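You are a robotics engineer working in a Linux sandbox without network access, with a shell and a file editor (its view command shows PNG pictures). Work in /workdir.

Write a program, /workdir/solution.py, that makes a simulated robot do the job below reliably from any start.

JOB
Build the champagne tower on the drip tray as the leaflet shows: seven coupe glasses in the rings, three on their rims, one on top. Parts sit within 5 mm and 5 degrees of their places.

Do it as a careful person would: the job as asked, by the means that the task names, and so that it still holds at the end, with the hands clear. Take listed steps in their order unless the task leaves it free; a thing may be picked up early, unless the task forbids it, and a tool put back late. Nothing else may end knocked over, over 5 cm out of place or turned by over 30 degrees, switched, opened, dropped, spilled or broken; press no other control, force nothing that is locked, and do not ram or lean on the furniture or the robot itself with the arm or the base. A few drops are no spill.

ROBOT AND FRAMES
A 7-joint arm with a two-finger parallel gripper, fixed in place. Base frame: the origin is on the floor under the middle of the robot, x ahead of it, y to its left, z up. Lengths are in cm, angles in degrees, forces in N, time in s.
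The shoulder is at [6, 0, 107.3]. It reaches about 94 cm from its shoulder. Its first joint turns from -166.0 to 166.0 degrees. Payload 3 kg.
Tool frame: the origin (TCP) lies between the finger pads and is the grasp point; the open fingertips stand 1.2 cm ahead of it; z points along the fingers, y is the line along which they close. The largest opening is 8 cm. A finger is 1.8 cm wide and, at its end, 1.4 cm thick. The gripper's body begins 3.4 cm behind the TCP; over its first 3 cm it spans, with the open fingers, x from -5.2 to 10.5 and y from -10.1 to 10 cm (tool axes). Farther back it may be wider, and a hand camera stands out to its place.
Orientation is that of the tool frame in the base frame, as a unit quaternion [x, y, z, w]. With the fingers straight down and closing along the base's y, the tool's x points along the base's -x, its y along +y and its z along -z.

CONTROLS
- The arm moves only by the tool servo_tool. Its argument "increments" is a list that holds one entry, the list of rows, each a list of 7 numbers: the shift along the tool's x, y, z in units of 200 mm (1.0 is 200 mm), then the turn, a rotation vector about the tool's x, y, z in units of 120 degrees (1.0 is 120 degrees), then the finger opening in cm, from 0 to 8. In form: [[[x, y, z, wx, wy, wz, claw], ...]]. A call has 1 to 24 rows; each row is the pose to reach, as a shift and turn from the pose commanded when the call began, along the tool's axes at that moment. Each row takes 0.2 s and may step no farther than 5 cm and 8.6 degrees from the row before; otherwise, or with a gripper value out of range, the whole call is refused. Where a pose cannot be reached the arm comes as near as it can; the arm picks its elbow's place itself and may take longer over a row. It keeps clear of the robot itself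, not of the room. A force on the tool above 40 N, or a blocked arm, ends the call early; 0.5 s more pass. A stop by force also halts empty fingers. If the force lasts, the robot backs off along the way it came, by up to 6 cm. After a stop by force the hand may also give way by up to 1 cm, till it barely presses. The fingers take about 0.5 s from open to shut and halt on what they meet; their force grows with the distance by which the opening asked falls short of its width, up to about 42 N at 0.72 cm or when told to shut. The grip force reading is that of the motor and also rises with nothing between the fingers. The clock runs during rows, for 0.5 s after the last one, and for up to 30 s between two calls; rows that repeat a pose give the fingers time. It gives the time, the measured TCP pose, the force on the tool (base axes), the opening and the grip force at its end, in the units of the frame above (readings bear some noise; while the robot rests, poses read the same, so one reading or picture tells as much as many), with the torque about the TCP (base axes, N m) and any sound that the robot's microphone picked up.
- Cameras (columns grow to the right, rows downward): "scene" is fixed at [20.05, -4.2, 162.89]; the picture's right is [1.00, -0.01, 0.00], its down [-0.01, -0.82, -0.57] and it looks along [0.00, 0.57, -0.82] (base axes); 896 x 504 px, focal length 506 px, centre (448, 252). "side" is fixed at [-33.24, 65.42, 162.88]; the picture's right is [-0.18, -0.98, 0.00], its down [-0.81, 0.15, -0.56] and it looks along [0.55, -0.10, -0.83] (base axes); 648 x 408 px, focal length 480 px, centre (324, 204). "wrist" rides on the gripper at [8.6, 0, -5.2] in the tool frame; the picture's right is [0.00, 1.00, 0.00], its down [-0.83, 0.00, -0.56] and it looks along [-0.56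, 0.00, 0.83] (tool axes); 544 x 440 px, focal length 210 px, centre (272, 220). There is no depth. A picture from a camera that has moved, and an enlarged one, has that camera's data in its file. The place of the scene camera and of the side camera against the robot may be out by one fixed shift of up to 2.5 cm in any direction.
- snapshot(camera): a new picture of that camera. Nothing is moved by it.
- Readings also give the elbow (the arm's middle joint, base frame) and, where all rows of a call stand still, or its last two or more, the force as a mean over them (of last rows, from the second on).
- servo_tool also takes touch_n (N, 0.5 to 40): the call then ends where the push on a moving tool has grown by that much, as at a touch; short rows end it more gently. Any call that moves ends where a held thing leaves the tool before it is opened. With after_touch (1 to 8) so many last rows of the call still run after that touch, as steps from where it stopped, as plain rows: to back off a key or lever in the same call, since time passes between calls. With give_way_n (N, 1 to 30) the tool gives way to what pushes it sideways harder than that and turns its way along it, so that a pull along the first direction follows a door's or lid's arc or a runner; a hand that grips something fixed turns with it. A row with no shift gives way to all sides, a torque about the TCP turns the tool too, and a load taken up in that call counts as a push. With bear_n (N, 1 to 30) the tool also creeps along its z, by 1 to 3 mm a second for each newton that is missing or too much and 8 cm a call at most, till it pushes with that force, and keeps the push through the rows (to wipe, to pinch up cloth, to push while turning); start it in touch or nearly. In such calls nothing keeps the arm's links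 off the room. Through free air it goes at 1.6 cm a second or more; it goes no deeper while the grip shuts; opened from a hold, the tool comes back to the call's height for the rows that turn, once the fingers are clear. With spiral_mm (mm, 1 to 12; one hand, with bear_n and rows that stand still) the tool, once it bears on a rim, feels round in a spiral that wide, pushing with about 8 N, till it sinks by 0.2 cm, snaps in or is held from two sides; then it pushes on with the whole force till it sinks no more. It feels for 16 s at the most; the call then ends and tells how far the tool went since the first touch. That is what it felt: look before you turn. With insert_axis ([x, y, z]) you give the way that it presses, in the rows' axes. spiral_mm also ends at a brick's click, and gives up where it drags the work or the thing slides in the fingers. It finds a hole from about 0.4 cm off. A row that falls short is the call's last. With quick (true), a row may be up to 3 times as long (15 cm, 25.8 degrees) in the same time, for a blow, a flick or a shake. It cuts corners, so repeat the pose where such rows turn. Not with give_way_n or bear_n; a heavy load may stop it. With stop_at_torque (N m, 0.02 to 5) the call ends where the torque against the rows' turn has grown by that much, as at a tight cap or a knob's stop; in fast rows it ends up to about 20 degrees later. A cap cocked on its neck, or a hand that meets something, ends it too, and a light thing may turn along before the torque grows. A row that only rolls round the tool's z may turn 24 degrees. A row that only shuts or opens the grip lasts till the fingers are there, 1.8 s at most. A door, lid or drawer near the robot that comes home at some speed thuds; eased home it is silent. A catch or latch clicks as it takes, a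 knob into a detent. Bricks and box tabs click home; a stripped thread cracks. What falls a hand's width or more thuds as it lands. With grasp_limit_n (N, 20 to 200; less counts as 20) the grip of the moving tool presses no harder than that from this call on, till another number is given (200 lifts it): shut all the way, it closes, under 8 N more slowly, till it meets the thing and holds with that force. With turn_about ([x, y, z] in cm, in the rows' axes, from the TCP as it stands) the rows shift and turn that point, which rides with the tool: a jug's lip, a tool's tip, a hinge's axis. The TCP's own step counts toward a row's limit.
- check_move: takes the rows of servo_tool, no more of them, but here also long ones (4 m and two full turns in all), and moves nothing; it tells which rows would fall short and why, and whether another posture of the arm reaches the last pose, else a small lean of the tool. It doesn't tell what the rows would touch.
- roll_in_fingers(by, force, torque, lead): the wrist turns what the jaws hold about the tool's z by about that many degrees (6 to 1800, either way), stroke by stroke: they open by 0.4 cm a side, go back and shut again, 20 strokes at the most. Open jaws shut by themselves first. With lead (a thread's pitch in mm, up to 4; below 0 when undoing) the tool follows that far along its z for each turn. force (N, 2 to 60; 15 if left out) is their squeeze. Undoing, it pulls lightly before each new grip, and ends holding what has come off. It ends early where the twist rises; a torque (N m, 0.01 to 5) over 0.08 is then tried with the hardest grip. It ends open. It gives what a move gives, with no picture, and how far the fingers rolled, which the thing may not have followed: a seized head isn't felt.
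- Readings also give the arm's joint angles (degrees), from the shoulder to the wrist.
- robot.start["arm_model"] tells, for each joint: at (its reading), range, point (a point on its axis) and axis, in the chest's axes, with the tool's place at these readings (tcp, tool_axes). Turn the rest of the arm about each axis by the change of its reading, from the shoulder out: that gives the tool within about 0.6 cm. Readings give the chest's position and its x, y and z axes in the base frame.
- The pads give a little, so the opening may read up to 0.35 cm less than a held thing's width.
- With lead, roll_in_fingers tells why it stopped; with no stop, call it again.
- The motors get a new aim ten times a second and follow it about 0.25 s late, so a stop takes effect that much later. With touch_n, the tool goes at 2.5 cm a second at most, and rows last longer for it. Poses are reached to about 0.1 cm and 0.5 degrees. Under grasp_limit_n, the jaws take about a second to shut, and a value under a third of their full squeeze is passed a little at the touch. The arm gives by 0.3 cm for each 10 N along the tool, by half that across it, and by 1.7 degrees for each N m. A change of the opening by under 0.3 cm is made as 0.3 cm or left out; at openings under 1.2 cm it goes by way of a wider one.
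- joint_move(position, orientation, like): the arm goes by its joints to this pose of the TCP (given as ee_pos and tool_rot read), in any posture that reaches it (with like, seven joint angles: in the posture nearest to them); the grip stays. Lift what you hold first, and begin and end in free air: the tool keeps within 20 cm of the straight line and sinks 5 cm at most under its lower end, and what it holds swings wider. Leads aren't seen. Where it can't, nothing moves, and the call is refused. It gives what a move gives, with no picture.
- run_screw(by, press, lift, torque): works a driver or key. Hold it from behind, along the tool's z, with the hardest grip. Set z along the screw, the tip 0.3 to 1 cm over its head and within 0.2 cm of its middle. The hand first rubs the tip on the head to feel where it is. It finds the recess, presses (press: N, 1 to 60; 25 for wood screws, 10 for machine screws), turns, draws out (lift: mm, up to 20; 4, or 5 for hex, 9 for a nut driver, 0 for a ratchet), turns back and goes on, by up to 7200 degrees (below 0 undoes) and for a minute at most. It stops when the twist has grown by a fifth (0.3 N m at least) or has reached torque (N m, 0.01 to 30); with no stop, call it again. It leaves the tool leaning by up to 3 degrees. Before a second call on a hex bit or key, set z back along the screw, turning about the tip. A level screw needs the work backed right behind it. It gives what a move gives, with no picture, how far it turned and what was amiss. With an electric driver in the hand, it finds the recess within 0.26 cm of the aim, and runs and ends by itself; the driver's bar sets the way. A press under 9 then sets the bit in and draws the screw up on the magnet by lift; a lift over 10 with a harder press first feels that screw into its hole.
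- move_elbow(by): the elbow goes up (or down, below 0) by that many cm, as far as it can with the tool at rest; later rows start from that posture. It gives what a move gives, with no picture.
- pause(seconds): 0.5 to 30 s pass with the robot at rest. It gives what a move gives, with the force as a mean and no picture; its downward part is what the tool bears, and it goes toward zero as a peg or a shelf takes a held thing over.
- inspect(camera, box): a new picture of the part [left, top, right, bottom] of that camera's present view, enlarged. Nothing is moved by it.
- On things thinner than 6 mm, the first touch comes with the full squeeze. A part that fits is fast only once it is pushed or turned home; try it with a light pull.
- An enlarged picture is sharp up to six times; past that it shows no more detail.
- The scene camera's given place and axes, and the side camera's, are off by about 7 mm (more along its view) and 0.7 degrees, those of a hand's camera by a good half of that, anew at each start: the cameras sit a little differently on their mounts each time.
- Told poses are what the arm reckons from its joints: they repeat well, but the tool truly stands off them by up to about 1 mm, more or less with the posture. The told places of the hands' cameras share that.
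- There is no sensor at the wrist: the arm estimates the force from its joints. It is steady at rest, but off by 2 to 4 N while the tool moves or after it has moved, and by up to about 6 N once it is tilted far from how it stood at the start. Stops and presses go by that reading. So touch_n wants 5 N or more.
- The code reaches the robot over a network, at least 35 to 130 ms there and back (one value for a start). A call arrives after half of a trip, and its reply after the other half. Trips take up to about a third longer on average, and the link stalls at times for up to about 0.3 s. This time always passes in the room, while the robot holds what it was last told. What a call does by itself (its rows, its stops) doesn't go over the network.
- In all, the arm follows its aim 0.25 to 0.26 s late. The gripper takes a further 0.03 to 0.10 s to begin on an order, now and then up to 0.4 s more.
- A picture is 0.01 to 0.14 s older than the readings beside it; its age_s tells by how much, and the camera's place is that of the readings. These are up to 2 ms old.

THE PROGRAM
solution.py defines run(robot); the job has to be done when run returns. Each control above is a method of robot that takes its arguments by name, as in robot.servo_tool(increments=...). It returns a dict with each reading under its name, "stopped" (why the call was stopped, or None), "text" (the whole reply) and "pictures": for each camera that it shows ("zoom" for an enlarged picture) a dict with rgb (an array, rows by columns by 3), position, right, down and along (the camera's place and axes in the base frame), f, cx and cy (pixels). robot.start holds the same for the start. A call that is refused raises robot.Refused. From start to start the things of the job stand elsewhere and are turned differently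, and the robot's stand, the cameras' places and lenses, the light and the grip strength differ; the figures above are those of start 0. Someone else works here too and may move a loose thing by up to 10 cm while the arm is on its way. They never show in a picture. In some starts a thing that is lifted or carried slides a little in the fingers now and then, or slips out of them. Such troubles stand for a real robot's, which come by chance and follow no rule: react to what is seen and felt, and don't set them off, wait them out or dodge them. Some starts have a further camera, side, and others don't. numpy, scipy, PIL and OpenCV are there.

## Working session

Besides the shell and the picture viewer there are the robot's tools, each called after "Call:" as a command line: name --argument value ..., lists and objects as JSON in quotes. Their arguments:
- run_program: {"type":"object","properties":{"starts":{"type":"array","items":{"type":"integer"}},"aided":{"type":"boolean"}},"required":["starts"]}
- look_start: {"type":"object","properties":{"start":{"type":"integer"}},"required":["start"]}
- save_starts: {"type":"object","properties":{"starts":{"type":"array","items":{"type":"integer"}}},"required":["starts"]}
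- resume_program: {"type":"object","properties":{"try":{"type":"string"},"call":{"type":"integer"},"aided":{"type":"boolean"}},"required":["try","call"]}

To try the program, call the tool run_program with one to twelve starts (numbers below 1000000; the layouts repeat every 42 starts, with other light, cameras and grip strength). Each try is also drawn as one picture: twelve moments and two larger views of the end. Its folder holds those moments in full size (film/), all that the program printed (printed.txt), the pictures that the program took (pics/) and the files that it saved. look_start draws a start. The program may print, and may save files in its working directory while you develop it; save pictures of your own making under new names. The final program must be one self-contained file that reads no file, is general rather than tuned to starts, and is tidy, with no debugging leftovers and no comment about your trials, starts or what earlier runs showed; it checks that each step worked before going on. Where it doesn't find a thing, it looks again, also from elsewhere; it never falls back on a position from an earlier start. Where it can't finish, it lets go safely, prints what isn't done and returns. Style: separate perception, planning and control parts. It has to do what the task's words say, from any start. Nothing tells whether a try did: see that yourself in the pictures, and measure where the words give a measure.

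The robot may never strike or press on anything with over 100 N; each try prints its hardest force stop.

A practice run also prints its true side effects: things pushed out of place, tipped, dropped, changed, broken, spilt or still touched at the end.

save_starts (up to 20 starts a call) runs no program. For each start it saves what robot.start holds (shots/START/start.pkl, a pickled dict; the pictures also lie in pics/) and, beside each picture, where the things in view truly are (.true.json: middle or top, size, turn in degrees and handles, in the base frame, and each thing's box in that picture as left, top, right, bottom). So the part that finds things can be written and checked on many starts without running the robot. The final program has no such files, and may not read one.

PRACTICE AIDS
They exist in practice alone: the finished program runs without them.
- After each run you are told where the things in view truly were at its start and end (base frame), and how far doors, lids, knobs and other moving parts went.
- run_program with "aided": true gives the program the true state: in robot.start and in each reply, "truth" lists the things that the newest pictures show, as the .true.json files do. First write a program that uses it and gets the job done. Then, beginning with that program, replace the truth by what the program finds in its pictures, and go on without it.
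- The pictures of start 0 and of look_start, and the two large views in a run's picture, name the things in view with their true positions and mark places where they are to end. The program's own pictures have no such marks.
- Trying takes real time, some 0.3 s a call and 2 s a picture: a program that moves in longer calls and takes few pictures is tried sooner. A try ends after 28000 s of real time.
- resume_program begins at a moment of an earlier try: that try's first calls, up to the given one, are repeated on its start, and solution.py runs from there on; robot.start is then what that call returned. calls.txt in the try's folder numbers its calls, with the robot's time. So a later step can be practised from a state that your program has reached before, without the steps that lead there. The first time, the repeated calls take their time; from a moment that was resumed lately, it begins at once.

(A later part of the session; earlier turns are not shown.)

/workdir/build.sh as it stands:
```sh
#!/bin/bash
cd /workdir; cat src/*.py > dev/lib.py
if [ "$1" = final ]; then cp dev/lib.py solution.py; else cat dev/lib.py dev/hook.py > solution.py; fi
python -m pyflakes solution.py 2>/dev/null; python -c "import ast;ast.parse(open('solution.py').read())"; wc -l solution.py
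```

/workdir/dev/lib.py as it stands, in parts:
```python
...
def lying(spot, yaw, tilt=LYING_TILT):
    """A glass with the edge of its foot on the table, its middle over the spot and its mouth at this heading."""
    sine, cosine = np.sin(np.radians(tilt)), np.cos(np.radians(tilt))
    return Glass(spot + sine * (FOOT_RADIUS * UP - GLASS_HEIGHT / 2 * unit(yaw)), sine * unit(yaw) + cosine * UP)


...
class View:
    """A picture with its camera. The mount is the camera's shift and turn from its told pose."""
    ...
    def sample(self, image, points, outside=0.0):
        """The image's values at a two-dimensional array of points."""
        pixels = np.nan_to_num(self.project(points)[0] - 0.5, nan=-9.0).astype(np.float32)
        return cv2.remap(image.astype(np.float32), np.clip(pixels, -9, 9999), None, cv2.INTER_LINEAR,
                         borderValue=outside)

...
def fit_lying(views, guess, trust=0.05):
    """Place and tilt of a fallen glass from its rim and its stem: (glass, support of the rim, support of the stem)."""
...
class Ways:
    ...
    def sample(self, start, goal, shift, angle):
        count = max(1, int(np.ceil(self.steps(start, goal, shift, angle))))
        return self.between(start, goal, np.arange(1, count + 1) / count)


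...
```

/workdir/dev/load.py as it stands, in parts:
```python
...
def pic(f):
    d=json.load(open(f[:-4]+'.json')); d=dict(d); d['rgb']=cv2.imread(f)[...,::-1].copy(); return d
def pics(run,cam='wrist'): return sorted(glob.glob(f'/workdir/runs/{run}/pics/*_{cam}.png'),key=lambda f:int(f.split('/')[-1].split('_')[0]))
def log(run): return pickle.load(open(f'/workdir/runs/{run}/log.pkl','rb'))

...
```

View /workdir/runs/028_start62/film.png

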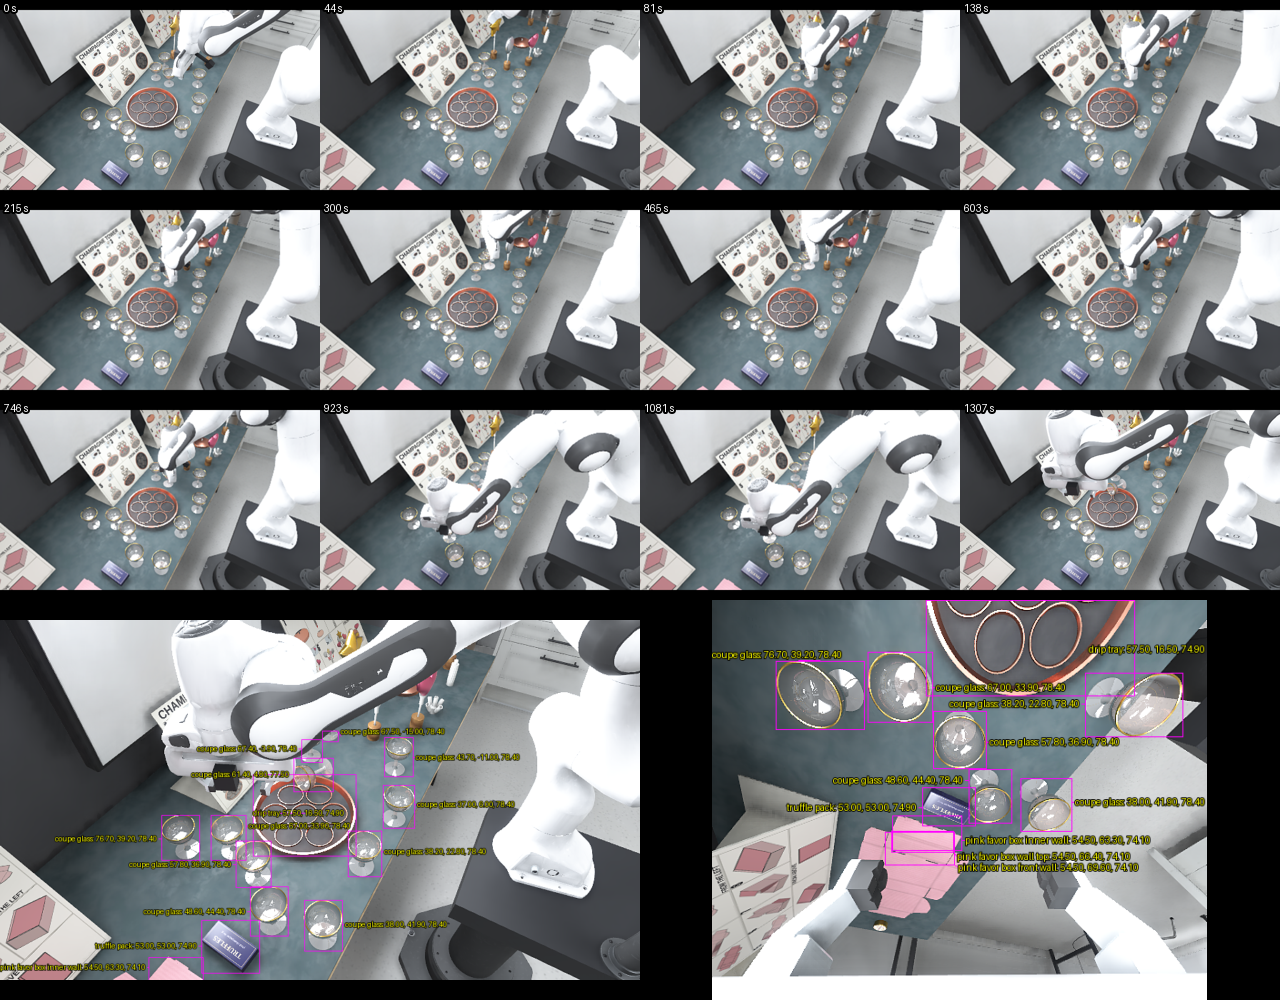

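```bash
cd /workdir; ls runs/028_start62/pics | wc -l; ls runs/028_start62/pics | tail -5; ls runs/028_start62/film; awk '{t=$2; if(NR>1) printf "%s:%s:%.1f ", $1, substr($4,1,4), t-p; p=t}' runs/028_start62/calls.txt | fold -w 220 | head -60; cat dev/load.py; cat dev/hook.py
```

```text
54
076_wrist.png
079_wrist.json
079_wrist.png
083_wrist.json
083_wrist.png
00_0s.png
01_44s.png
02_81s.png
03_138s.png
04_215s.png
05_300s.png
06_465s.png
07_603s.png
08_746s.png
09_923s.png
10_1081s.png
11_1307s.png
2:serv:2.4 3:serv:2.0 4:snap:0.0 5:serv:3.5 6:snap:0.1 7:serv:2.3 8:snap:0.1 9:serv:3.4 10:snap:0.1 11:serv:2.4 12:snap:0.0 13:serv:3.4 14:snap:0.1 15:chec:0.8 16:serv:2.2 17:snap:0.0 18:chec:0.1 19:serv:2.2 20:join:1.4 
21:snap:0.1 22:chec:0.1 23:serv:2.2 24:snap:0.0 25:chec:0.1 26:serv:2.2 27:snap:0.1 28:chec:0.0 29:serv:2.2 30:snap:0.1 31:chec:0.1 32:serv:2.3 33:snap:0.1 34:chec:0.1 35:serv:2.3 36:snap:0.1 37:chec:0.1 38:serv:2.6 39:s
nap:0.0 40:chec:0.1 41:serv:2.4 42:snap:0.1 43:chec:0.0 44:serv:1.8 45:snap:0.1 46:chec:0.1 47:serv:2.3 48:join:1.3 49:snap:0.1 50:chec:0.1 51:serv:2.5 52:snap:0.1 53:chec:0.1 54:serv:2.4 55:join:1.2 56:snap:0.1 57:chec:
0.1 58:serv:2.5 59:move:0.9 60:snap:0.1 61:chec:0.0 62:serv:2.2 63:move:1.0 64:snap:0.0 65:chec:0.1 66:serv:2.4 67:snap:0.0 68:chec:0.1 69:serv:2.0 70:snap:0.1 71:serv:5.2 72:serv:4.7 73:serv:3.8 74:serv:1.4 75:serv:2.4 
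76:serv:2.5 77:serv:1.2 78:serv:2.4 79:serv:1.4 80:serv:2.3 81:serv:2.6 82:serv:1.2 83:serv:2.4 84:serv:1.4 85:serv:2.3 86:serv:2.6 87:serv:1.4 88:serv:2.6 89:serv:1.3 90:serv:2.4 91:serv:2.6 92:serv:1.4 93:serv:2.3 94:s
erv:1.4 95:serv:2.4 96:serv:2.6 97:serv:1.4 98:serv:2.3 99:serv:1.4 100:serv:2.4 101:serv:2.4 102:serv:1.4 103:serv:2.3 104:serv:1.4 105:serv:2.4 106:serv:2.5 107:serv:1.4 108:serv:2.4 109:serv:1.4 110:serv:2.4 111:serv:
2.5 112:serv:1.4 113:serv:2.4 114:serv:1.4 115:serv:2.3 116:serv:2.6 117:serv:1.2 118:serv:2.6 119:serv:1.4 120:serv:2.4 121:serv:2.5 122:serv:1.4 123:serv:2.4 124:serv:1.4 125:serv:2.3 126:serv:2.6 127:serv:1.4 128:serv
:2.4 129:serv:1.8 130:serv:2.4 131:serv:2.6 132:serv:1.4 133:serv:2.6 134:serv:1.3 135:serv:2.4 136:serv:2.6 137:serv:1.4 138:serv:2.3 139:serv:2.1 140:serv:2.4 141:serv:2.6 142:serv:1.4 143:serv:2.4 144:serv:1.8 145:ser
v:2.5 146:serv:2.6 147:serv:1.3 148:serv:2.6 149:serv:1.4 150:serv:2.4 151:serv:2.5 152:serv:1.4 153:serv:2.4 154:serv:1.4 155:serv:2.4 156:serv:2.6 157:serv:1.4 158:serv:2.4 159:serv:1.3 160:serv:2.4 161:serv:2.6 162:se
rv:1.4 163:serv:2.5 164:serv:1.4 165:serv:2.4 166:serv:2.6 167:serv:1.4 168:serv:2.3 169:serv:1.9 170:serv:2.4 171:serv:2.6 172:serv:1.4 173:serv:2.3 174:serv:1.4 175:serv:2.4 176:serv:2.6 177:serv:1.3 178:serv:2.6 179:s
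erv:1.4 180:serv:2.4 181:serv:2.5 182:serv:1.8 183:serv:2.4 184:serv:1.9 185:serv:2.4 186:serv:2.5 187:serv:1.4 188:serv:2.4 189:serv:1.9 190:serv:2.4 191:serv:2.5 192:serv:1.2 193:serv:2.6 194:serv:1.4 195:serv:2.3 196:
serv:2.6 197:serv:1.2 198:serv:2.4 199:serv:1.9 200:serv:2.3 201:serv:2.6 202:serv:1.4 203:serv:2.4 204:serv:1.3 205:serv:2.4 206:serv:2.6 207:serv:1.6 208:serv:2.5 209:serv:1.4 210:serv:2.4 211:serv:2.6 212:serv:1.4 213
:serv:2.3 214:serv:1.4 215:serv:2.5 216:serv:2.5 217:serv:1.4 218:serv:2.4 219:serv:1.9 220:serv:2.3 221:serv:2.6 222:serv:1.2 223:serv:2.6 224:serv:1.4 225:serv:2.3 226:serv:2.6 227:serv:1.4 228:serv:2.4 229:serv:1.3 23
0:serv:2.4 231:serv:2.6 232:serv:1.4 233:serv:2.4 234:serv:1.3 235:serv:2.4 236:serv:2.6 237:serv:1.4 238:serv:2.5 239:serv:1.4 240:serv:2.4 241:serv:2.6 242:serv:1.3 243:serv:2.4 244:serv:1.4 245:serv:2.4 246:serv:2.6 2
47:serv:1.3 248:serv:2.4 249:serv:1.4 250:serv:2.4 251:serv:2.5 252:serv:1.4 253:serv:2.6 254:serv:1.4 255:serv:2.3 256:serv:2.6 257:serv:1.2 258:serv:2.4 259:serv:1.8 260:serv:2.4 261:serv:2.6 262:serv:1.4 263:serv:2.4 
264:serv:1.7 265:serv:2.4 266:serv:2.6 267:serv:1.6 268:serv:2.6 269:serv:1.3 270:serv:2.4 271:serv:2.6 272:serv:1.4 273:serv:2.3 274:serv:1.4 275:serv:2.4 276:serv:2.6 277:serv:1.3 278:serv:2.4 279:serv:1.4 280:serv:2.4
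 281:serv:2.5 282:serv:1.4 283:serv:2.6 284:serv:0.8 285:serv:2.4 286:serv:2.6 287:serv:1.4 288:serv:2.3 289:serv:1.4 290:serv:2.4 291:serv:2.6 292:serv:1.3 293:serv:2.4 294:serv:1.4 295:serv:2.4 296:serv:2.5 297:serv:1.
4 298:serv:2.6 299:serv:1.4 300:serv:2.4 301:serv:2.5 302:serv:1.4 303:serv:2.4 304:serv:1.4 305:serv:2.3 306:serv:2.6 307:serv:1.2 308:serv:2.4 309:serv:1.3 310:serv:2.4 311:serv:2.6 312:serv:1.4 313:serv:2.6 314:serv:1
.3 315:serv:2.4 316:serv:2.6 317:serv:1.3 318:serv:2.4 319:serv:1.4 320:serv:2.4 321:serv:2.6 322:serv:1.3 323:serv:2.4 324:serv:1.4 325:serv:2.4 326:serv:2.5 327:serv:1.4 328:serv:2.6 329:serv:1.4 330:serv:2.3 331:serv:
2.6 332:serv:1.2 333:serv:2.4 334:serv:1.4 335:serv:2.3 336:serv:2.6 337:serv:1.4 338:serv:2.4 339:serv:1.3 340:serv:2.4 341:serv:2.6 342:serv:1.4 343:serv:2.5 344:serv:1.4 345:serv:2.4 346:serv:2.6 347:serv:1.3 348:serv
:2.4 349:serv:1.4 350:serv:2.4 351:serv:2.5 352:serv:1.4 353:serv:2.4 354:serv:1.4 355:serv:2.4 356:serv:2.5 357:serv:1.2 358:serv:2.6 359:serv:1.4 360:serv:2.3 361:serv:2.6 362:serv:1.4 363:serv:2.4 364:serv:1.8 365:ser
v:2.4 366:serv:2.6 367:serv:1.4 368:serv:2.3 369:serv:1.4 370:serv:2.4 371:serv:2.6 372:serv:1.4 373:serv:2.5 374:serv:1.4 375:serv:2.4 376:serv:2.6 377:serv:1.3 378:serv:2.4 379:serv:1.4 380:serv:2.4 381:serv:2.4 382:se
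rv:1.3 383:serv:2.4 384:serv:1.4 385:serv:2.4 386:serv:2.5 387:serv:1.4 388:serv:2.6 389:serv:1.4 390:serv:2.3 391:serv:2.6 392:serv:1.2 393:serv:2.4 394:serv:1.4 395:serv:2.3 396:serv:2.6 397:serv:1.4 398:serv:2.4 399:s
erv:1.9 400:serv:2.3 401:serv:2.6 402:serv:1.4 403:serv:2.6 404:serv:1.3 405:serv:2.4 406:serv:2.6 407:serv:1.4 408:serv:2.3 409:serv:1.4 410:serv:2.4 411:serv:2.4 412:serv:1.3 413:serv:2.4 414:serv:1.4 415:serv:2.4 416:
serv:2.5 417:serv:1.2 418:serv:2.6 419:serv:1.3 420:serv:2.4 421:serv:2.6 422:serv:1.4 423:serv:2.4 424:serv:1.4 425:serv:2.3 426:serv:2.6 427:serv:1.4 428:serv:2.4 429:serv:1.4 430:serv:2.3 431:serv:2.6 432:serv:1.4 433
:serv:2.6 434:serv:1.3 435:serv:2.4 436:serv:2.6 437:serv:1.4 438:serv:2.4 439:serv:1.8 440:serv:2.4 441:serv:2.6 442:serv:1.4 443:serv:2.3 444:serv:1.4 445:serv:2.4 446:serv:2.6 447:serv:1.3 448:serv:2.6 449:serv:1.4 45
0:serv:1.7 451:serv:1.4 452:serv:2.0 453:serv:1.4 454:serv:3.2 455:serv:4.0 456:serv:1.3 457:serv:2.4 458:serv:2.6 459:serv:1.4 460:serv:2.3 461:serv:1.4 462:serv:2.4 463:serv:2.6 464:serv:1.3 465:serv:2.6 466:serv:1.4 4
67:serv:2.4 468:serv:2.6 469:serv:1.3 470:serv:2.4 471:serv:1.4 472:serv:2.4 473:serv:2.6 474:serv:1.4 475:serv:2.4 476:serv:1.4 477:serv:2.3 478:serv:2.6 479:serv:1.2 480:serv:2.6 481:serv:1.4 482:serv:2.3 483:serv:2.6 
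484:serv:1.4 485:serv:2.4 486:serv:1.3 487:serv:2.4 488:serv:2.6 489:serv:1.4 490:serv:2.3 491:serv:1.4 492:serv:2.4 493:serv:2.6 494:serv:1.4 495:serv:2.6 496:serv:1.4 497:serv:2.4 498:serv:2.5 499:serv:1.2 500:serv:2.4
 501:serv:1.4 502:serv:2.3 503:serv:2.6 504:serv:1.4 505:serv:2.4 506:serv:1.4 507:serv:2.3 508:serv:2.6 509:serv:1.4 510:serv:2.6 511:serv:1.3 512:serv:2.4 513:serv:2.6 514:serv:1.4 515:serv:2.3 516:serv:1.4 517:serv:2.
4 518:serv:2.6 519:serv:1.3 520:serv:2.4 521:serv:1.4 522:serv:2.4 523:serv:2.6 524:serv:1.3 525:serv:2.6 526:serv:1.4 527:serv:2.4 528:serv:2.5 529:serv:1.4 530:serv:2.4 531:serv:1.4 532:serv:2.3 533:serv:2.6 534:serv:1
.2 535:serv:2.4 536:serv:1.3 537:serv:2.4 538:serv:2.6 539:serv:1.2 540:serv:2.6 541:serv:1.4 542:serv:2.3 543:serv:2.6 544:serv:1.4 545:serv:2.4 546:serv:1.4 547:serv:2.3 548:serv:2.6 549:serv:1.4 550:serv:2.4 551:serv:
1.4 552:serv:2.4 553:serv:2.6 554:serv:1.3 555:serv:2.6 556:serv:1.4 557:serv:2.4 558:serv:2.5 559:serv:1.4 560:serv:2.4 561:serv:1.4 562:serv:2.5 563:serv:2.5 564:serv:1.2 565:serv:2.4 566:serv:1.4 567:serv:2.3 568:serv
:2.6 569:serv:1.2 570:serv:2.6 571:serv:1.3 572:serv:2.4 573:serv:2.7 574:serv:1.4 575:serv:2.3 576:serv:1.4 577:serv:2.4 578:serv:2.6 579:serv:1.3 580:serv:2.4 581:serv:1.4 582:serv:2.4 583:serv:2.5 584:serv:1.2 585:ser
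v:2.6 586:serv:1.4 587:serv:2.4 588:serv:2.5 589:serv:1.4 590:serv:2.4 591:serv:1.4 592:serv:2.4 593:serv:2.5 594:serv:1.4 595:serv:2.4 596:serv:1.4 597:serv:2.4 598:serv:2.5 599:serv:1.4 600:serv:2.6 601:serv:1.4 602:se
rv:2.4 603:serv:2.5 604:serv:1.2 605:serv:2.4 606:serv:1.4 607:serv:2.4 608:serv:2.5 609:serv:1.4 610:serv:2.4 611:serv:1.4 612:serv:2.3 613:serv:2.6 614:serv:1.4 615:serv:2.6 616:serv:1.3 617:serv:2.4 618:serv:2.6 619:s
erv:1.4 620:serv:2.3 621:serv:1.4 622:serv:2.4 623:serv:2.6 624:serv:1.3 625:serv:2.4 626:serv:1.4 627:serv:2.4 628:serv:2.6 629:serv:1.4 630:serv:2.5 631:serv:1.4 632:serv:2.4 633:serv:2.6 634:serv:1.4 635:serv:2.3 636:
serv:1.4 637:serv:2.4 638:serv:2.6 639:serv:1.3 640:serv:2.4 641:serv:1.4 642:serv:2.4 643:serv:2.5 644:serv:1.4 645:serv:2.6 646:serv:1.4 647:serv:2.4 648:serv:2.5 649:serv:1.4 650:serv:2.4 651:serv:1.4 652:serv:2.4 653
:serv:2.5 654:serv:1.4 655:serv:2.4 656:serv:1.4 657:serv:2.3 658:serv:2.6 659:serv:1.2 660:serv:2.6 661:serv:1.3 662:serv:2.4 663:serv:2.6 664:serv:1.4 665:serv:2.4 666:serv:1.3 667:serv:2.4 668:serv:2.6 669:serv:1.4 67
0:serv:2.3 671:serv:1.4 672:serv:2.4 673:serv:2.6 674:serv:1.4 675:serv:2.7 import json,glob,cv2,pickle,numpy as np
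def pic(f):
    d=json.load(open(f[:-4]+'.json')); d=dict(d); d['rgb']=cv2.imread(f)[...,::-1].copy(); return d
def pics(run,cam='wrist'): return sorted(glob.glob(f'/workdir/runs/{run}/pics/*_{cam}.png'),key=lambda f:int(f.split('/')[-1].split('_')[0]))
def log(run): return pickle.load(open(f'/workdir/runs/{run}/log.pkl','rb'))

def looks(run):
    """(call number, picture file, reply) of the wrist snapshots"""
    L=log(run); E=[(n,r) for n,name,k,r in L['log'] if name=='snapshot' and k['camera']=='wrist']; F=pics(run)[1:]
    assert len(E)==len(F),(len(E),len(F))
    return [(n,f,r) for (n,r),f in zip(E,F)]
def survey_views(run):
    from lib import View
    S=log(run)['survey']; return [View(pic(f),S['mount']) for n,f,r in looks(run) if n<=S['n']]


# ======== dev hook ========
import pickle as _pk, time as _tm, traceback as _tb
np.set_printoptions(precision=2,suppress=True,linewidth=250)
_LOG=[]; _OUT=open('dev.txt','w'); _S={'n':0,'truth':[]}
def _p(*a): print(f"[{_S['n']}]",*a,file=_OUT,flush=True)
class _Spy:
    def __init__(s,r): s._r=r; s.start=r.start; s.Refused=r.Refused
    def __getattr__(s,name):
        f=getattr(s._r,name)
        def g(**k):
            _S['n']+=1
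            try: r=f(**k)
            except s._r.Refused as e: _p('REFUSED',name,e); raise
            if r.get('truth'): _S['truth']=r['truth']
            if 'ee_pos' in r: _S['r']=r
            _LOG.append((_S['n'],name,{a:b for a,b in k.items()},{a:b for a,b in r.items() if a!='pictures'}))
            if r.get('stopped') and 'as much as was asked' not in r['stopped']: _p('stop:',r['stopped'][:150],r.get('ee_pos'),r.get('wrist_force'),r.get('grip_width'))
            if name in('joint_move','move_elbow'): _p(name,r['joint angles'])
            for l in r['text'].split('\n'):
                if any(w in l.lower() for w in('sound','heard','thud','short','microphone')): _p('check:' if name=='check_move' else 'text:',l[:200])
            return r
        return g
def _near(p):
    G=[t for t in _S['truth'] if t['name']=='coupe glass']
    if not G: return ''
    t=min(G,key=lambda t:np.linalg.norm(np.array(t['centre'])-p)); return f"err {p-np.array(t['centre'])} tilt {t['tilt']}"
def _wrap(cls,name,after):
    f=getattr(cls,name)
    def g(s,*a,**k):
        try: r=f(s,*a,**k)
        except Trouble as e: _p('TROUBLE in',name,e); raise
        after(s,r,*a); return r
    setattr(cls,name,g)
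def _sv(s,r,*a):
    _p('tray',s.tray.centre,'%.1f'%s.tray.yaw,'mount',s.surveyor.mount,'leaflet',s.planner.leaflet.edge,s.planner.leaflet.yaw,len(s.loose),'loose',len(s.built),'built')
    _S['survey']=_S.get('survey') or dict(tray=(s.tray.centre,s.tray.yaw),mount=s.surveyor.mount,loose=list(s.loose),leaflet=(s.planner.leaflet.edge,s.planner.leaflet.yaw),heights=_S.get('H'),n=_S['n'])
_mh=map_room
def map_room(*a): R=_mh(*a); _S['H']=np.packbits(R); return R
_wrap(Builder,'take_stock',_sv)
def _nt(s,T,slot,loose,fallen,built,*a):
    if T is None: return
    P=[T.pick_pose,T.place_pose]
    _p('PLAN',len(built),'slot' if T.target.foot is slot else 'RIGHT %s roll %.0f'%('lay' if T.target.fallen else 'up',T.grip.roll(T.source,T.pick_yaw)) if T.source.fallen else 'STAGE',T.grip,T.source.foot,'r%.0f'%level_distance(T.source.foot,s.ways.shoulder),'->',T.target.foot,'psi',np.array([s.ways.numbers(p)[3] for p in P]).round(),'ease',s.space.ease(P,T.grip,without(loose+built,T.source.foot)))
_wrap(Planner,'next_transfer',_nt)
_ct=Surveyor.study_tower
def _st(s,tray): _S['tv']=_ct(s,tray); return _S['tv']
Surveyor.study_tower=_st
def _cht(s,r):
    _p('TOWER',sorted(s.built),'astray',r,'tray',[tray_in_place(v,s.tray) for v in _S['tv']])
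    _p('   sup',' '.join('%d:'%i+'/'.join('%.0f'%(100*fit_standing(v,sl)[1]) for v in _S['tv']) for i,sl in enumerate(s.slots)))
    _p('   off',np.array([level_distance(f,s.slots[i]) for i,f in sorted(s.built.items())]))
_wrap(Builder,'check_tower',_cht)
_wrap(Builder,'approach',lambda s,r:_p('  see','MOVED' if r is None else f'{r.foot-s.transfer.source.foot} tilt {r.tilt:.1f} {_near(r.foot+4.4*r.axis)}'))
_wrap(Builder,'pick',lambda s,r,g:_p('  grip',s.arm.width,s.arm.reading['grasp_force'],s.arm.reading['joint angles']))
_fg=follow_held
def follow_held(view,guess,h):
    g,sup=_fg(view,guess,h); _p('  held d',g.foot-guess.foot,'tilt %.1f sup %.2f'%(g.tilt,sup),_near(g.foot+4.4*g.axis),'w',_S['r']['grip_width']); return g,sup
_wrap(Builder,'place',lambda s,r,t,y:_p('  placed off',r.foot-t.foot,'%.1f'%r.tilt,'target',_near(t.foot+4.4*UP)))
_wrap(Builder,'set_down',lambda s,r,t,y:_p('  STOOD',r.foot-t.foot,'tilt %.0f'%r.tilt,_near(r.foot+4.4*r.axis)))
_cr=Arm.creep
def _cr2(s,*g):
    _cr(s,*g); _p('  crept',s.drift()[1],s.reading['joint angles'],_near(s.pose.place))
Arm.creep=_cr2
_wrap(Builder,'touch_down',lambda s,r,seat:_p('  touch',r,'%.2f'%(s.arm.pose.place[2]-seat.place[2]),s.arm.reading['wrist_force']))
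_fr=fit_lying
def fit_lying(v,g,*a):
    r=_fr(v,g,*a); _S.setdefault('fr',[]).append('%.0f/%.0f'%(100*r[1],100*r[2]))
    if a: _p('  confirm',_S['fr'][-1],r[0].top-g.top)
    return r
_sf=see_fallen
def see_fallen(v,tray,rough):
    _S['fr']=[]; g=_sf(v,tray,rough); _p('FALLEN rough',rough.foot+4.4*rough.axis,_near(rough.foot+4.4*rough.axis),'->',g and f'tilt {g.tilt:.1f} {_near(g.foot+4.4*g.axis)}','sup',' '.join(_S['fr'])); return g
_run=run
def run(robot):
    t=_tm.time()
    try: _run(_Spy(robot))
    except Exception: _p(_tb.format_exc()); raise
    finally:
        _p('real %.0f s'%(_tm.time()-t)); _pk.dump(dict(log=_LOG,survey=_S.get('survey'),start={a:b for a,b in robot.start.items() if a!='pictures'}),open('log.pkl','wb'))
```

```bash
cd /workdir; cat dev/t_plan.py; ls dev; grep -h "grip\|Grip" runs/027_start76/dev.txt | head -14 | cut -c1-200
```

```text
import sys; sys.path.insert(0,'/workdir/dev')
from load import *
import lib; from lib import *
def planner(run):
    L=log(run); S=L['survey']; tray=Tray(*S['tray']); kin=Kinematics(L['start'])
    room=np.unpackbits(S['heights'])[:141*141*70].reshape(141,141,70).astype(bool)
    return Planner(Space(kin,tray,room),tray,Leaflet(*S['leaflet']),[]),list(S['loose'])
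if __name__=='__main__':
  for run in sys.argv[1:]:
    P,loose=planner(run); slots=P.slots(); built=[]; spots=[]; out=[]
    while len(built)<11 and len(out)<16:
        T=P.next_transfer(slots[len(built)],loose,[],built,spots)
        if T is None: out.append('FAIL'); break
        e=P.space.ease([T.pick_pose,T.place_pose],T.grip,without(loose+built,T.source.foot)).min()
        loose=without(loose,T.source.foot); spots=without(spots,T.source.foot)+[T.source.foot]
        direct=T.target.foot is slots[len(built)]; (built if direct else loose).append(T.target.foot)
        out.append(('' if direct else 'S')+('p' if T.grip.side else '%d'%T.grip.lean)+('(%.2f)'%e if e<0.4 else ''))
    print(run[4:],' '.join(out),flush=True)
base.py
draw.py
ed.py
exp_grip.py
exp_tip.py
fall_set.pkl
fall_set.py
geom.py
hook.py
lib.py
load.py
map.py
mk_slip.py
rect.py
slips.py
src_017
src_024
src_027
sum.py
survey_main.py
t_carve.py
t_clear.py
t_clear2.py
t_cover.py
t_fall.py
t_fall2.py
t_find.py
t_held.py
t_held2.py
t_kin.py
t_leaf.py
t_map2.py
t_mask.py
t_plan.py
t_pool.py
t_right.py
t_room.py
t_stem.py
t_stem2.py
t_tilt.py
t_tower.py
t_tray.py
truth.py
why.py
[65] PLAN 0 slot Grip(side=0, lean=-12, flex=-90.0) [63.83 57.58 74.08] r82 -> [32.59 55.96 74.58] psi [215. 215.] ease [1. 1.]
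[73]   grip 7.16 19.0 [42.3, 65.4, 2.5, 54.6, 6.1, 50.5, -40.3]
[84] PLAN 1 slot Grip(side=0, lean=0, flex=-90.0) [47.7  21.57 74.08] r47 -> [38.   50.62 74.58] psi [163. 222.] ease [0.45 1.  ]
[92]   grip 7.24 19.0 [30.0, 15.4, -2.4, 143.5, 2.5, 21.1, 15.3]
[104] PLAN 2 slot Grip(side=0, lean=24, flex=-90.0) [13.96 84.22 74.08] r85 -> [39.92 57.97 74.58] psi [370. 165.] ease [0.75 1.  ]
[114]   grip 7.24 19.9 [81.2, 64.8, 4.9, 61.3, 1.1, 30.6, -193.5]
[128] PLAN 3 slot Grip(side=0, lean=0, flex=-90.0) [ 0.6  63.22 74.08] r63 -> [34.52 63.31 74.58] psi [225. 224.] ease [1. 1.]
[136]   grip 7.16 19.6 [118.3, 38.6, -24.6, 106.3, 23.9, 40.1, -60.1]
[148] PLAN 4 slot Grip(side=0, lean=0, flex=-90.0) [10.54 72.58 74.08] r73 -> [27.19 61.3  74.58] psi [269. 269.] ease [1. 1.]
[156]   grip 7.27 19.9 [101.5, 51.8, -19.8, 80.3, 20.1, 51.3, -99.0]
[167] PLAN 5 slot Grip(side=0, lean=0, flex=-90.0) [51.8  50.48 74.08] r68 -> [25.27 53.95 74.58] psi [162. 160.] ease [1. 1.]
[176]   grip 7.02 19.6 [46.4, 41.8, 1.7, 95.6, -1.7, 42.4, 18.7]
[187] PLAN 6 slot Grip(side=1, lean=0, flex=-90.0) [13.91 61.31 74.08] r62 -> [30.67 48.61 74.58] psi [225. 224.] ease [1. 1.]
[195]   grip 0.4 23.3 [69.7, 29.8, 15.1, 119.8, -25.7, 28.8, -25.1]
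```

```bash
cd /workdir; grep -n "FALLEN\|confirm" runs/024_start6*/dev.txt | head -8 | cut -c1-200; ls runs/024_start61/pics | grep zoom | head -30; cat dev/geom.py | head -40
```

```text
runs/024_start60/dev.txt:26:[193] FALLEN rough [37.06 32.92 77.29] err [ 0.06  0.12 -0.01] tilt 85 -> tilt 85.2 err [-0.05  0.02 -0.08] tilt 85 sup [0.71 0.56 0.66 0.71 0.69 0.7  0.17 0.18 0.16 0.7  0
runs/024_start60/dev.txt:37:[226] FALLEN rough [34.47 27.1  77.29] err [-0.23  0.2  -0.01] tilt 85 -> tilt 85.1 err [-0.01  0.01 -0.11] tilt 85 sup [0.74 0.69 0.53 0.76 0.76 0.74 0.25 0.31 0.16 0.3  0
runs/024_start60/dev.txt:79:[406] FALLEN rough [33.84 34.37 77.29] err [-0.56  0.57 -0.01] tilt 85 -> tilt 85.2 err [-0.04 -0.04 -0.21] tilt 85 sup [0.29 0.69 0.11 0.74 0.73 0.29 0.74 0.41 0.32 0.2  0
runs/024_start60/dev.txt:94:[446] FALLEN rough [20.72 40.51 77.29] err [-0.18  0.01  0.09] tilt 86 -> tilt 86.2 err [ 0.08  0.02 -0.21] tilt 86 sup [0.83 0.79 0.66 0.83 0.81 0.66 0.17 0.43 0.57 0.44 0
runs/024_start60/dev.txt:130:[614] FALLEN rough [41.97 26.82 77.29] err [-0.13  0.02 -0.01] tilt 85 -> tilt 83.8 err [-0.02 -0.   -0.13] tilt 85 sup [0.73 0.73 0.52 0.73 0.72 0.49 0.06 0.27 0.2  0.73 
runs/024_start61/dev.txt:39:[206] FALLEN rough [41.99 39.12 77.83] err [0.09 0.12 0.53] tilt 85 -> tilt 85.0 err [-0.18 -0.03 -0.03] tilt 85 sup [0.63 0.63 0.58 0.61 0.4  0.45 0.28 0.17 0.47 0.51 0.38
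159_zoom.json
159_zoom.png
162_zoom.json
162_zoom.png
165_zoom.json
165_zoom.png
232_zoom.json
232_zoom.png
235_zoom.json
235_zoom.png
238_zoom.json
238_zoom.png
282_zoom.json
282_zoom.png
285_zoom.json
285_zoom.png
288_zoom.json
288_zoom.png
358_zoom.json
358_zoom.png
361_zoom.json
361_zoom.png
364_zoom.json
364_zoom.png
471_zoom.json
471_zoom.png
475_zoom.json
475_zoom.png
478_zoom.json
478_zoom.png
import pickle,sys,cv2,numpy as np
from scipy.optimize import least_squares
from scipy.spatial.transform import Rotation as Rot
from scipy.ndimage import map_coordinates, gaussian_filter1d
np.set_printoptions(precision=3,suppress=True,linewidth=200)
L=pickle.load(open('runs/007_start4/log.pkl','rb'))
def proj(pic,m,P):
    A=np.stack([pic['right'],pic['down'],pic['along']],1)
    pos=pic['position']+A@m[:3]; A=A@Rot.from_rotvec(m[3:]/57.3).as_matrix()
    d=(P-pos)@A
    return np.stack([pic['cx']+pic['f']*d[...,0]/d[...,2],pic['cy']+pic['f']*d[...,1]/d[...,2]],-1),d[...,2]
th=np.arange(60)*np.pi/30; U=np.stack([np.cos(th),np.sin(th),0*th],1)
def rings(t,g):
    a=np.radians(t[3]+np.arange(6)*60); C=np.r_[[[0,0,0]],g[0]*np.stack([np.cos(a),np.sin(a),0*a],1)]+t[:3]
    return C[:,None]+g[1]*U
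def measure(img,u,d,f,W,kind):
    t=np.roll(u,-1,-2)-np.roll(u,1,-2); n=np.stack([t[...,1],-t[...,0]],-1); n/=np.linalg.norm(n,axis=-1,keepdims=True)
    u=u.reshape(-1,2);n=n.reshape(-1,2);d=d.ravel()
    sc=f/d; s=np.linspace(-W,W,81)
    X=u[:,None]+n[:,None]*(s[None,:,None]*sc[:,None,None])
    pr=map_coordinates(img,[X[...,1]-.5,X[...,0]-.5],order=1,cval=np.nan)
    off=np.full(len(u),np.nan); wid=off.copy()
    for i,p in enumerate(pr):
        if np.isnan(p).any(): continue
        if kind=='edge':
            g=np.abs(gaussian_filter1d(p,2,order=1)); k=g[5:-5].argmax()+5
            if g[k]>1.5: off[i]=s[k]
            continue
        k=p[15:-15].argmax()+15
        lo=max(p[:k].min(),p[k:].min())
        if p[k]-lo<25: continue
        h=(p[k]+lo)/2
        a=k
        while p[a]>h: a-=1
        b=k
        while p[b]>h: b+=1
        sa=s[a]+(h-p[a])/(p[a+1]-p[a])*(s[1]-s[0]); sb=s[b]-(h-p[b])/(p[b-1]-p[b])*(s[1]-s[0])
        off[i]=(sa+sb)/2; wid[i]=sb-sa
    ok=~np.isnan(off)
    return ok,u+n*(off*sc)[:,None],n,sc,wid
```

```bash
cd /workdir; cat > /tmp/prof.py <<'E'
import sys; sys.path.insert(0,'/workdir/dev')
from load import *
from lib import *
run='024_start60'; L=log(run); S=L['survey']
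E=[(n,r) for n,name,k,r in L['log'] if name=='inspect']; F=pics(run,'zoom'); out=[]
for (n,r),f in zip(E,F):
    if not(215<n<227 or 600<n<615): continue
    v=View(pic(f),S['mount'])
    T=[t for t in r.get('truth') or [] if t['name']=='coupe glass' and t['tilt']>60]
    if not T: continue
    c=np.array(T[0]['centre']); best=None
    for yaw in range(0,360,20):
        g=lying(np.array([*c[:2],74.0]),yaw); g2,a,b=fit_lying([v],g)
        if best is None or a+b>best[0]: best=(a+b,g2)
    g=best[1]; sight=g.middle-v.place; side=np.cross(g.axis,sight); side/=np.linalg.norm(side)
    h,r_=np.meshgrid(np.arange(9.5,-0.5,-0.02),np.arange(-4.2,4.2,0.02),indexing='ij')
    P=g.foot+h[...,None]*g.axis+r_[...,None]*side
    im=np.dstack([v.sample(v.rgb[...,k],P) for k in (2,1,0)]).clip(0,255).astype('uint8').copy()
    for z in range(0,10): cv2.line(im,(0,int((9.5-z)/.02)),(12,int((9.5-z)/.02)),(0,0,255),1); cv2.putText(im,str(z),(14,int((9.5-z)/.02)+4),0,.4,(0,0,255))
    for x in range(-4,5): cv2.line(im,(int((x+4.2)/.02),0),(int((x+4.2)/.02),12),(0,0,255),1)
    print(n,best[0],np.degrees(np.arccos(sight@g.axis/np.linalg.norm(sight)))); out.append(im)
cv2.imwrite('/tmp/prof.png',np.hstack(out[:4]))
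E
./build.sh >/dev/null; python /tmp/prof.py
```

```text
219 1.9166666666666665 107.35365710369003
222 1.6333333333333333 88.43699395775629
226 1.7333333333333334 103.28955639189216
608 1.9833333333333334 113.28436136786033
611 1.7333333333333334 96.19582975950456
614 1.7166666666666668 96.188822366237
```

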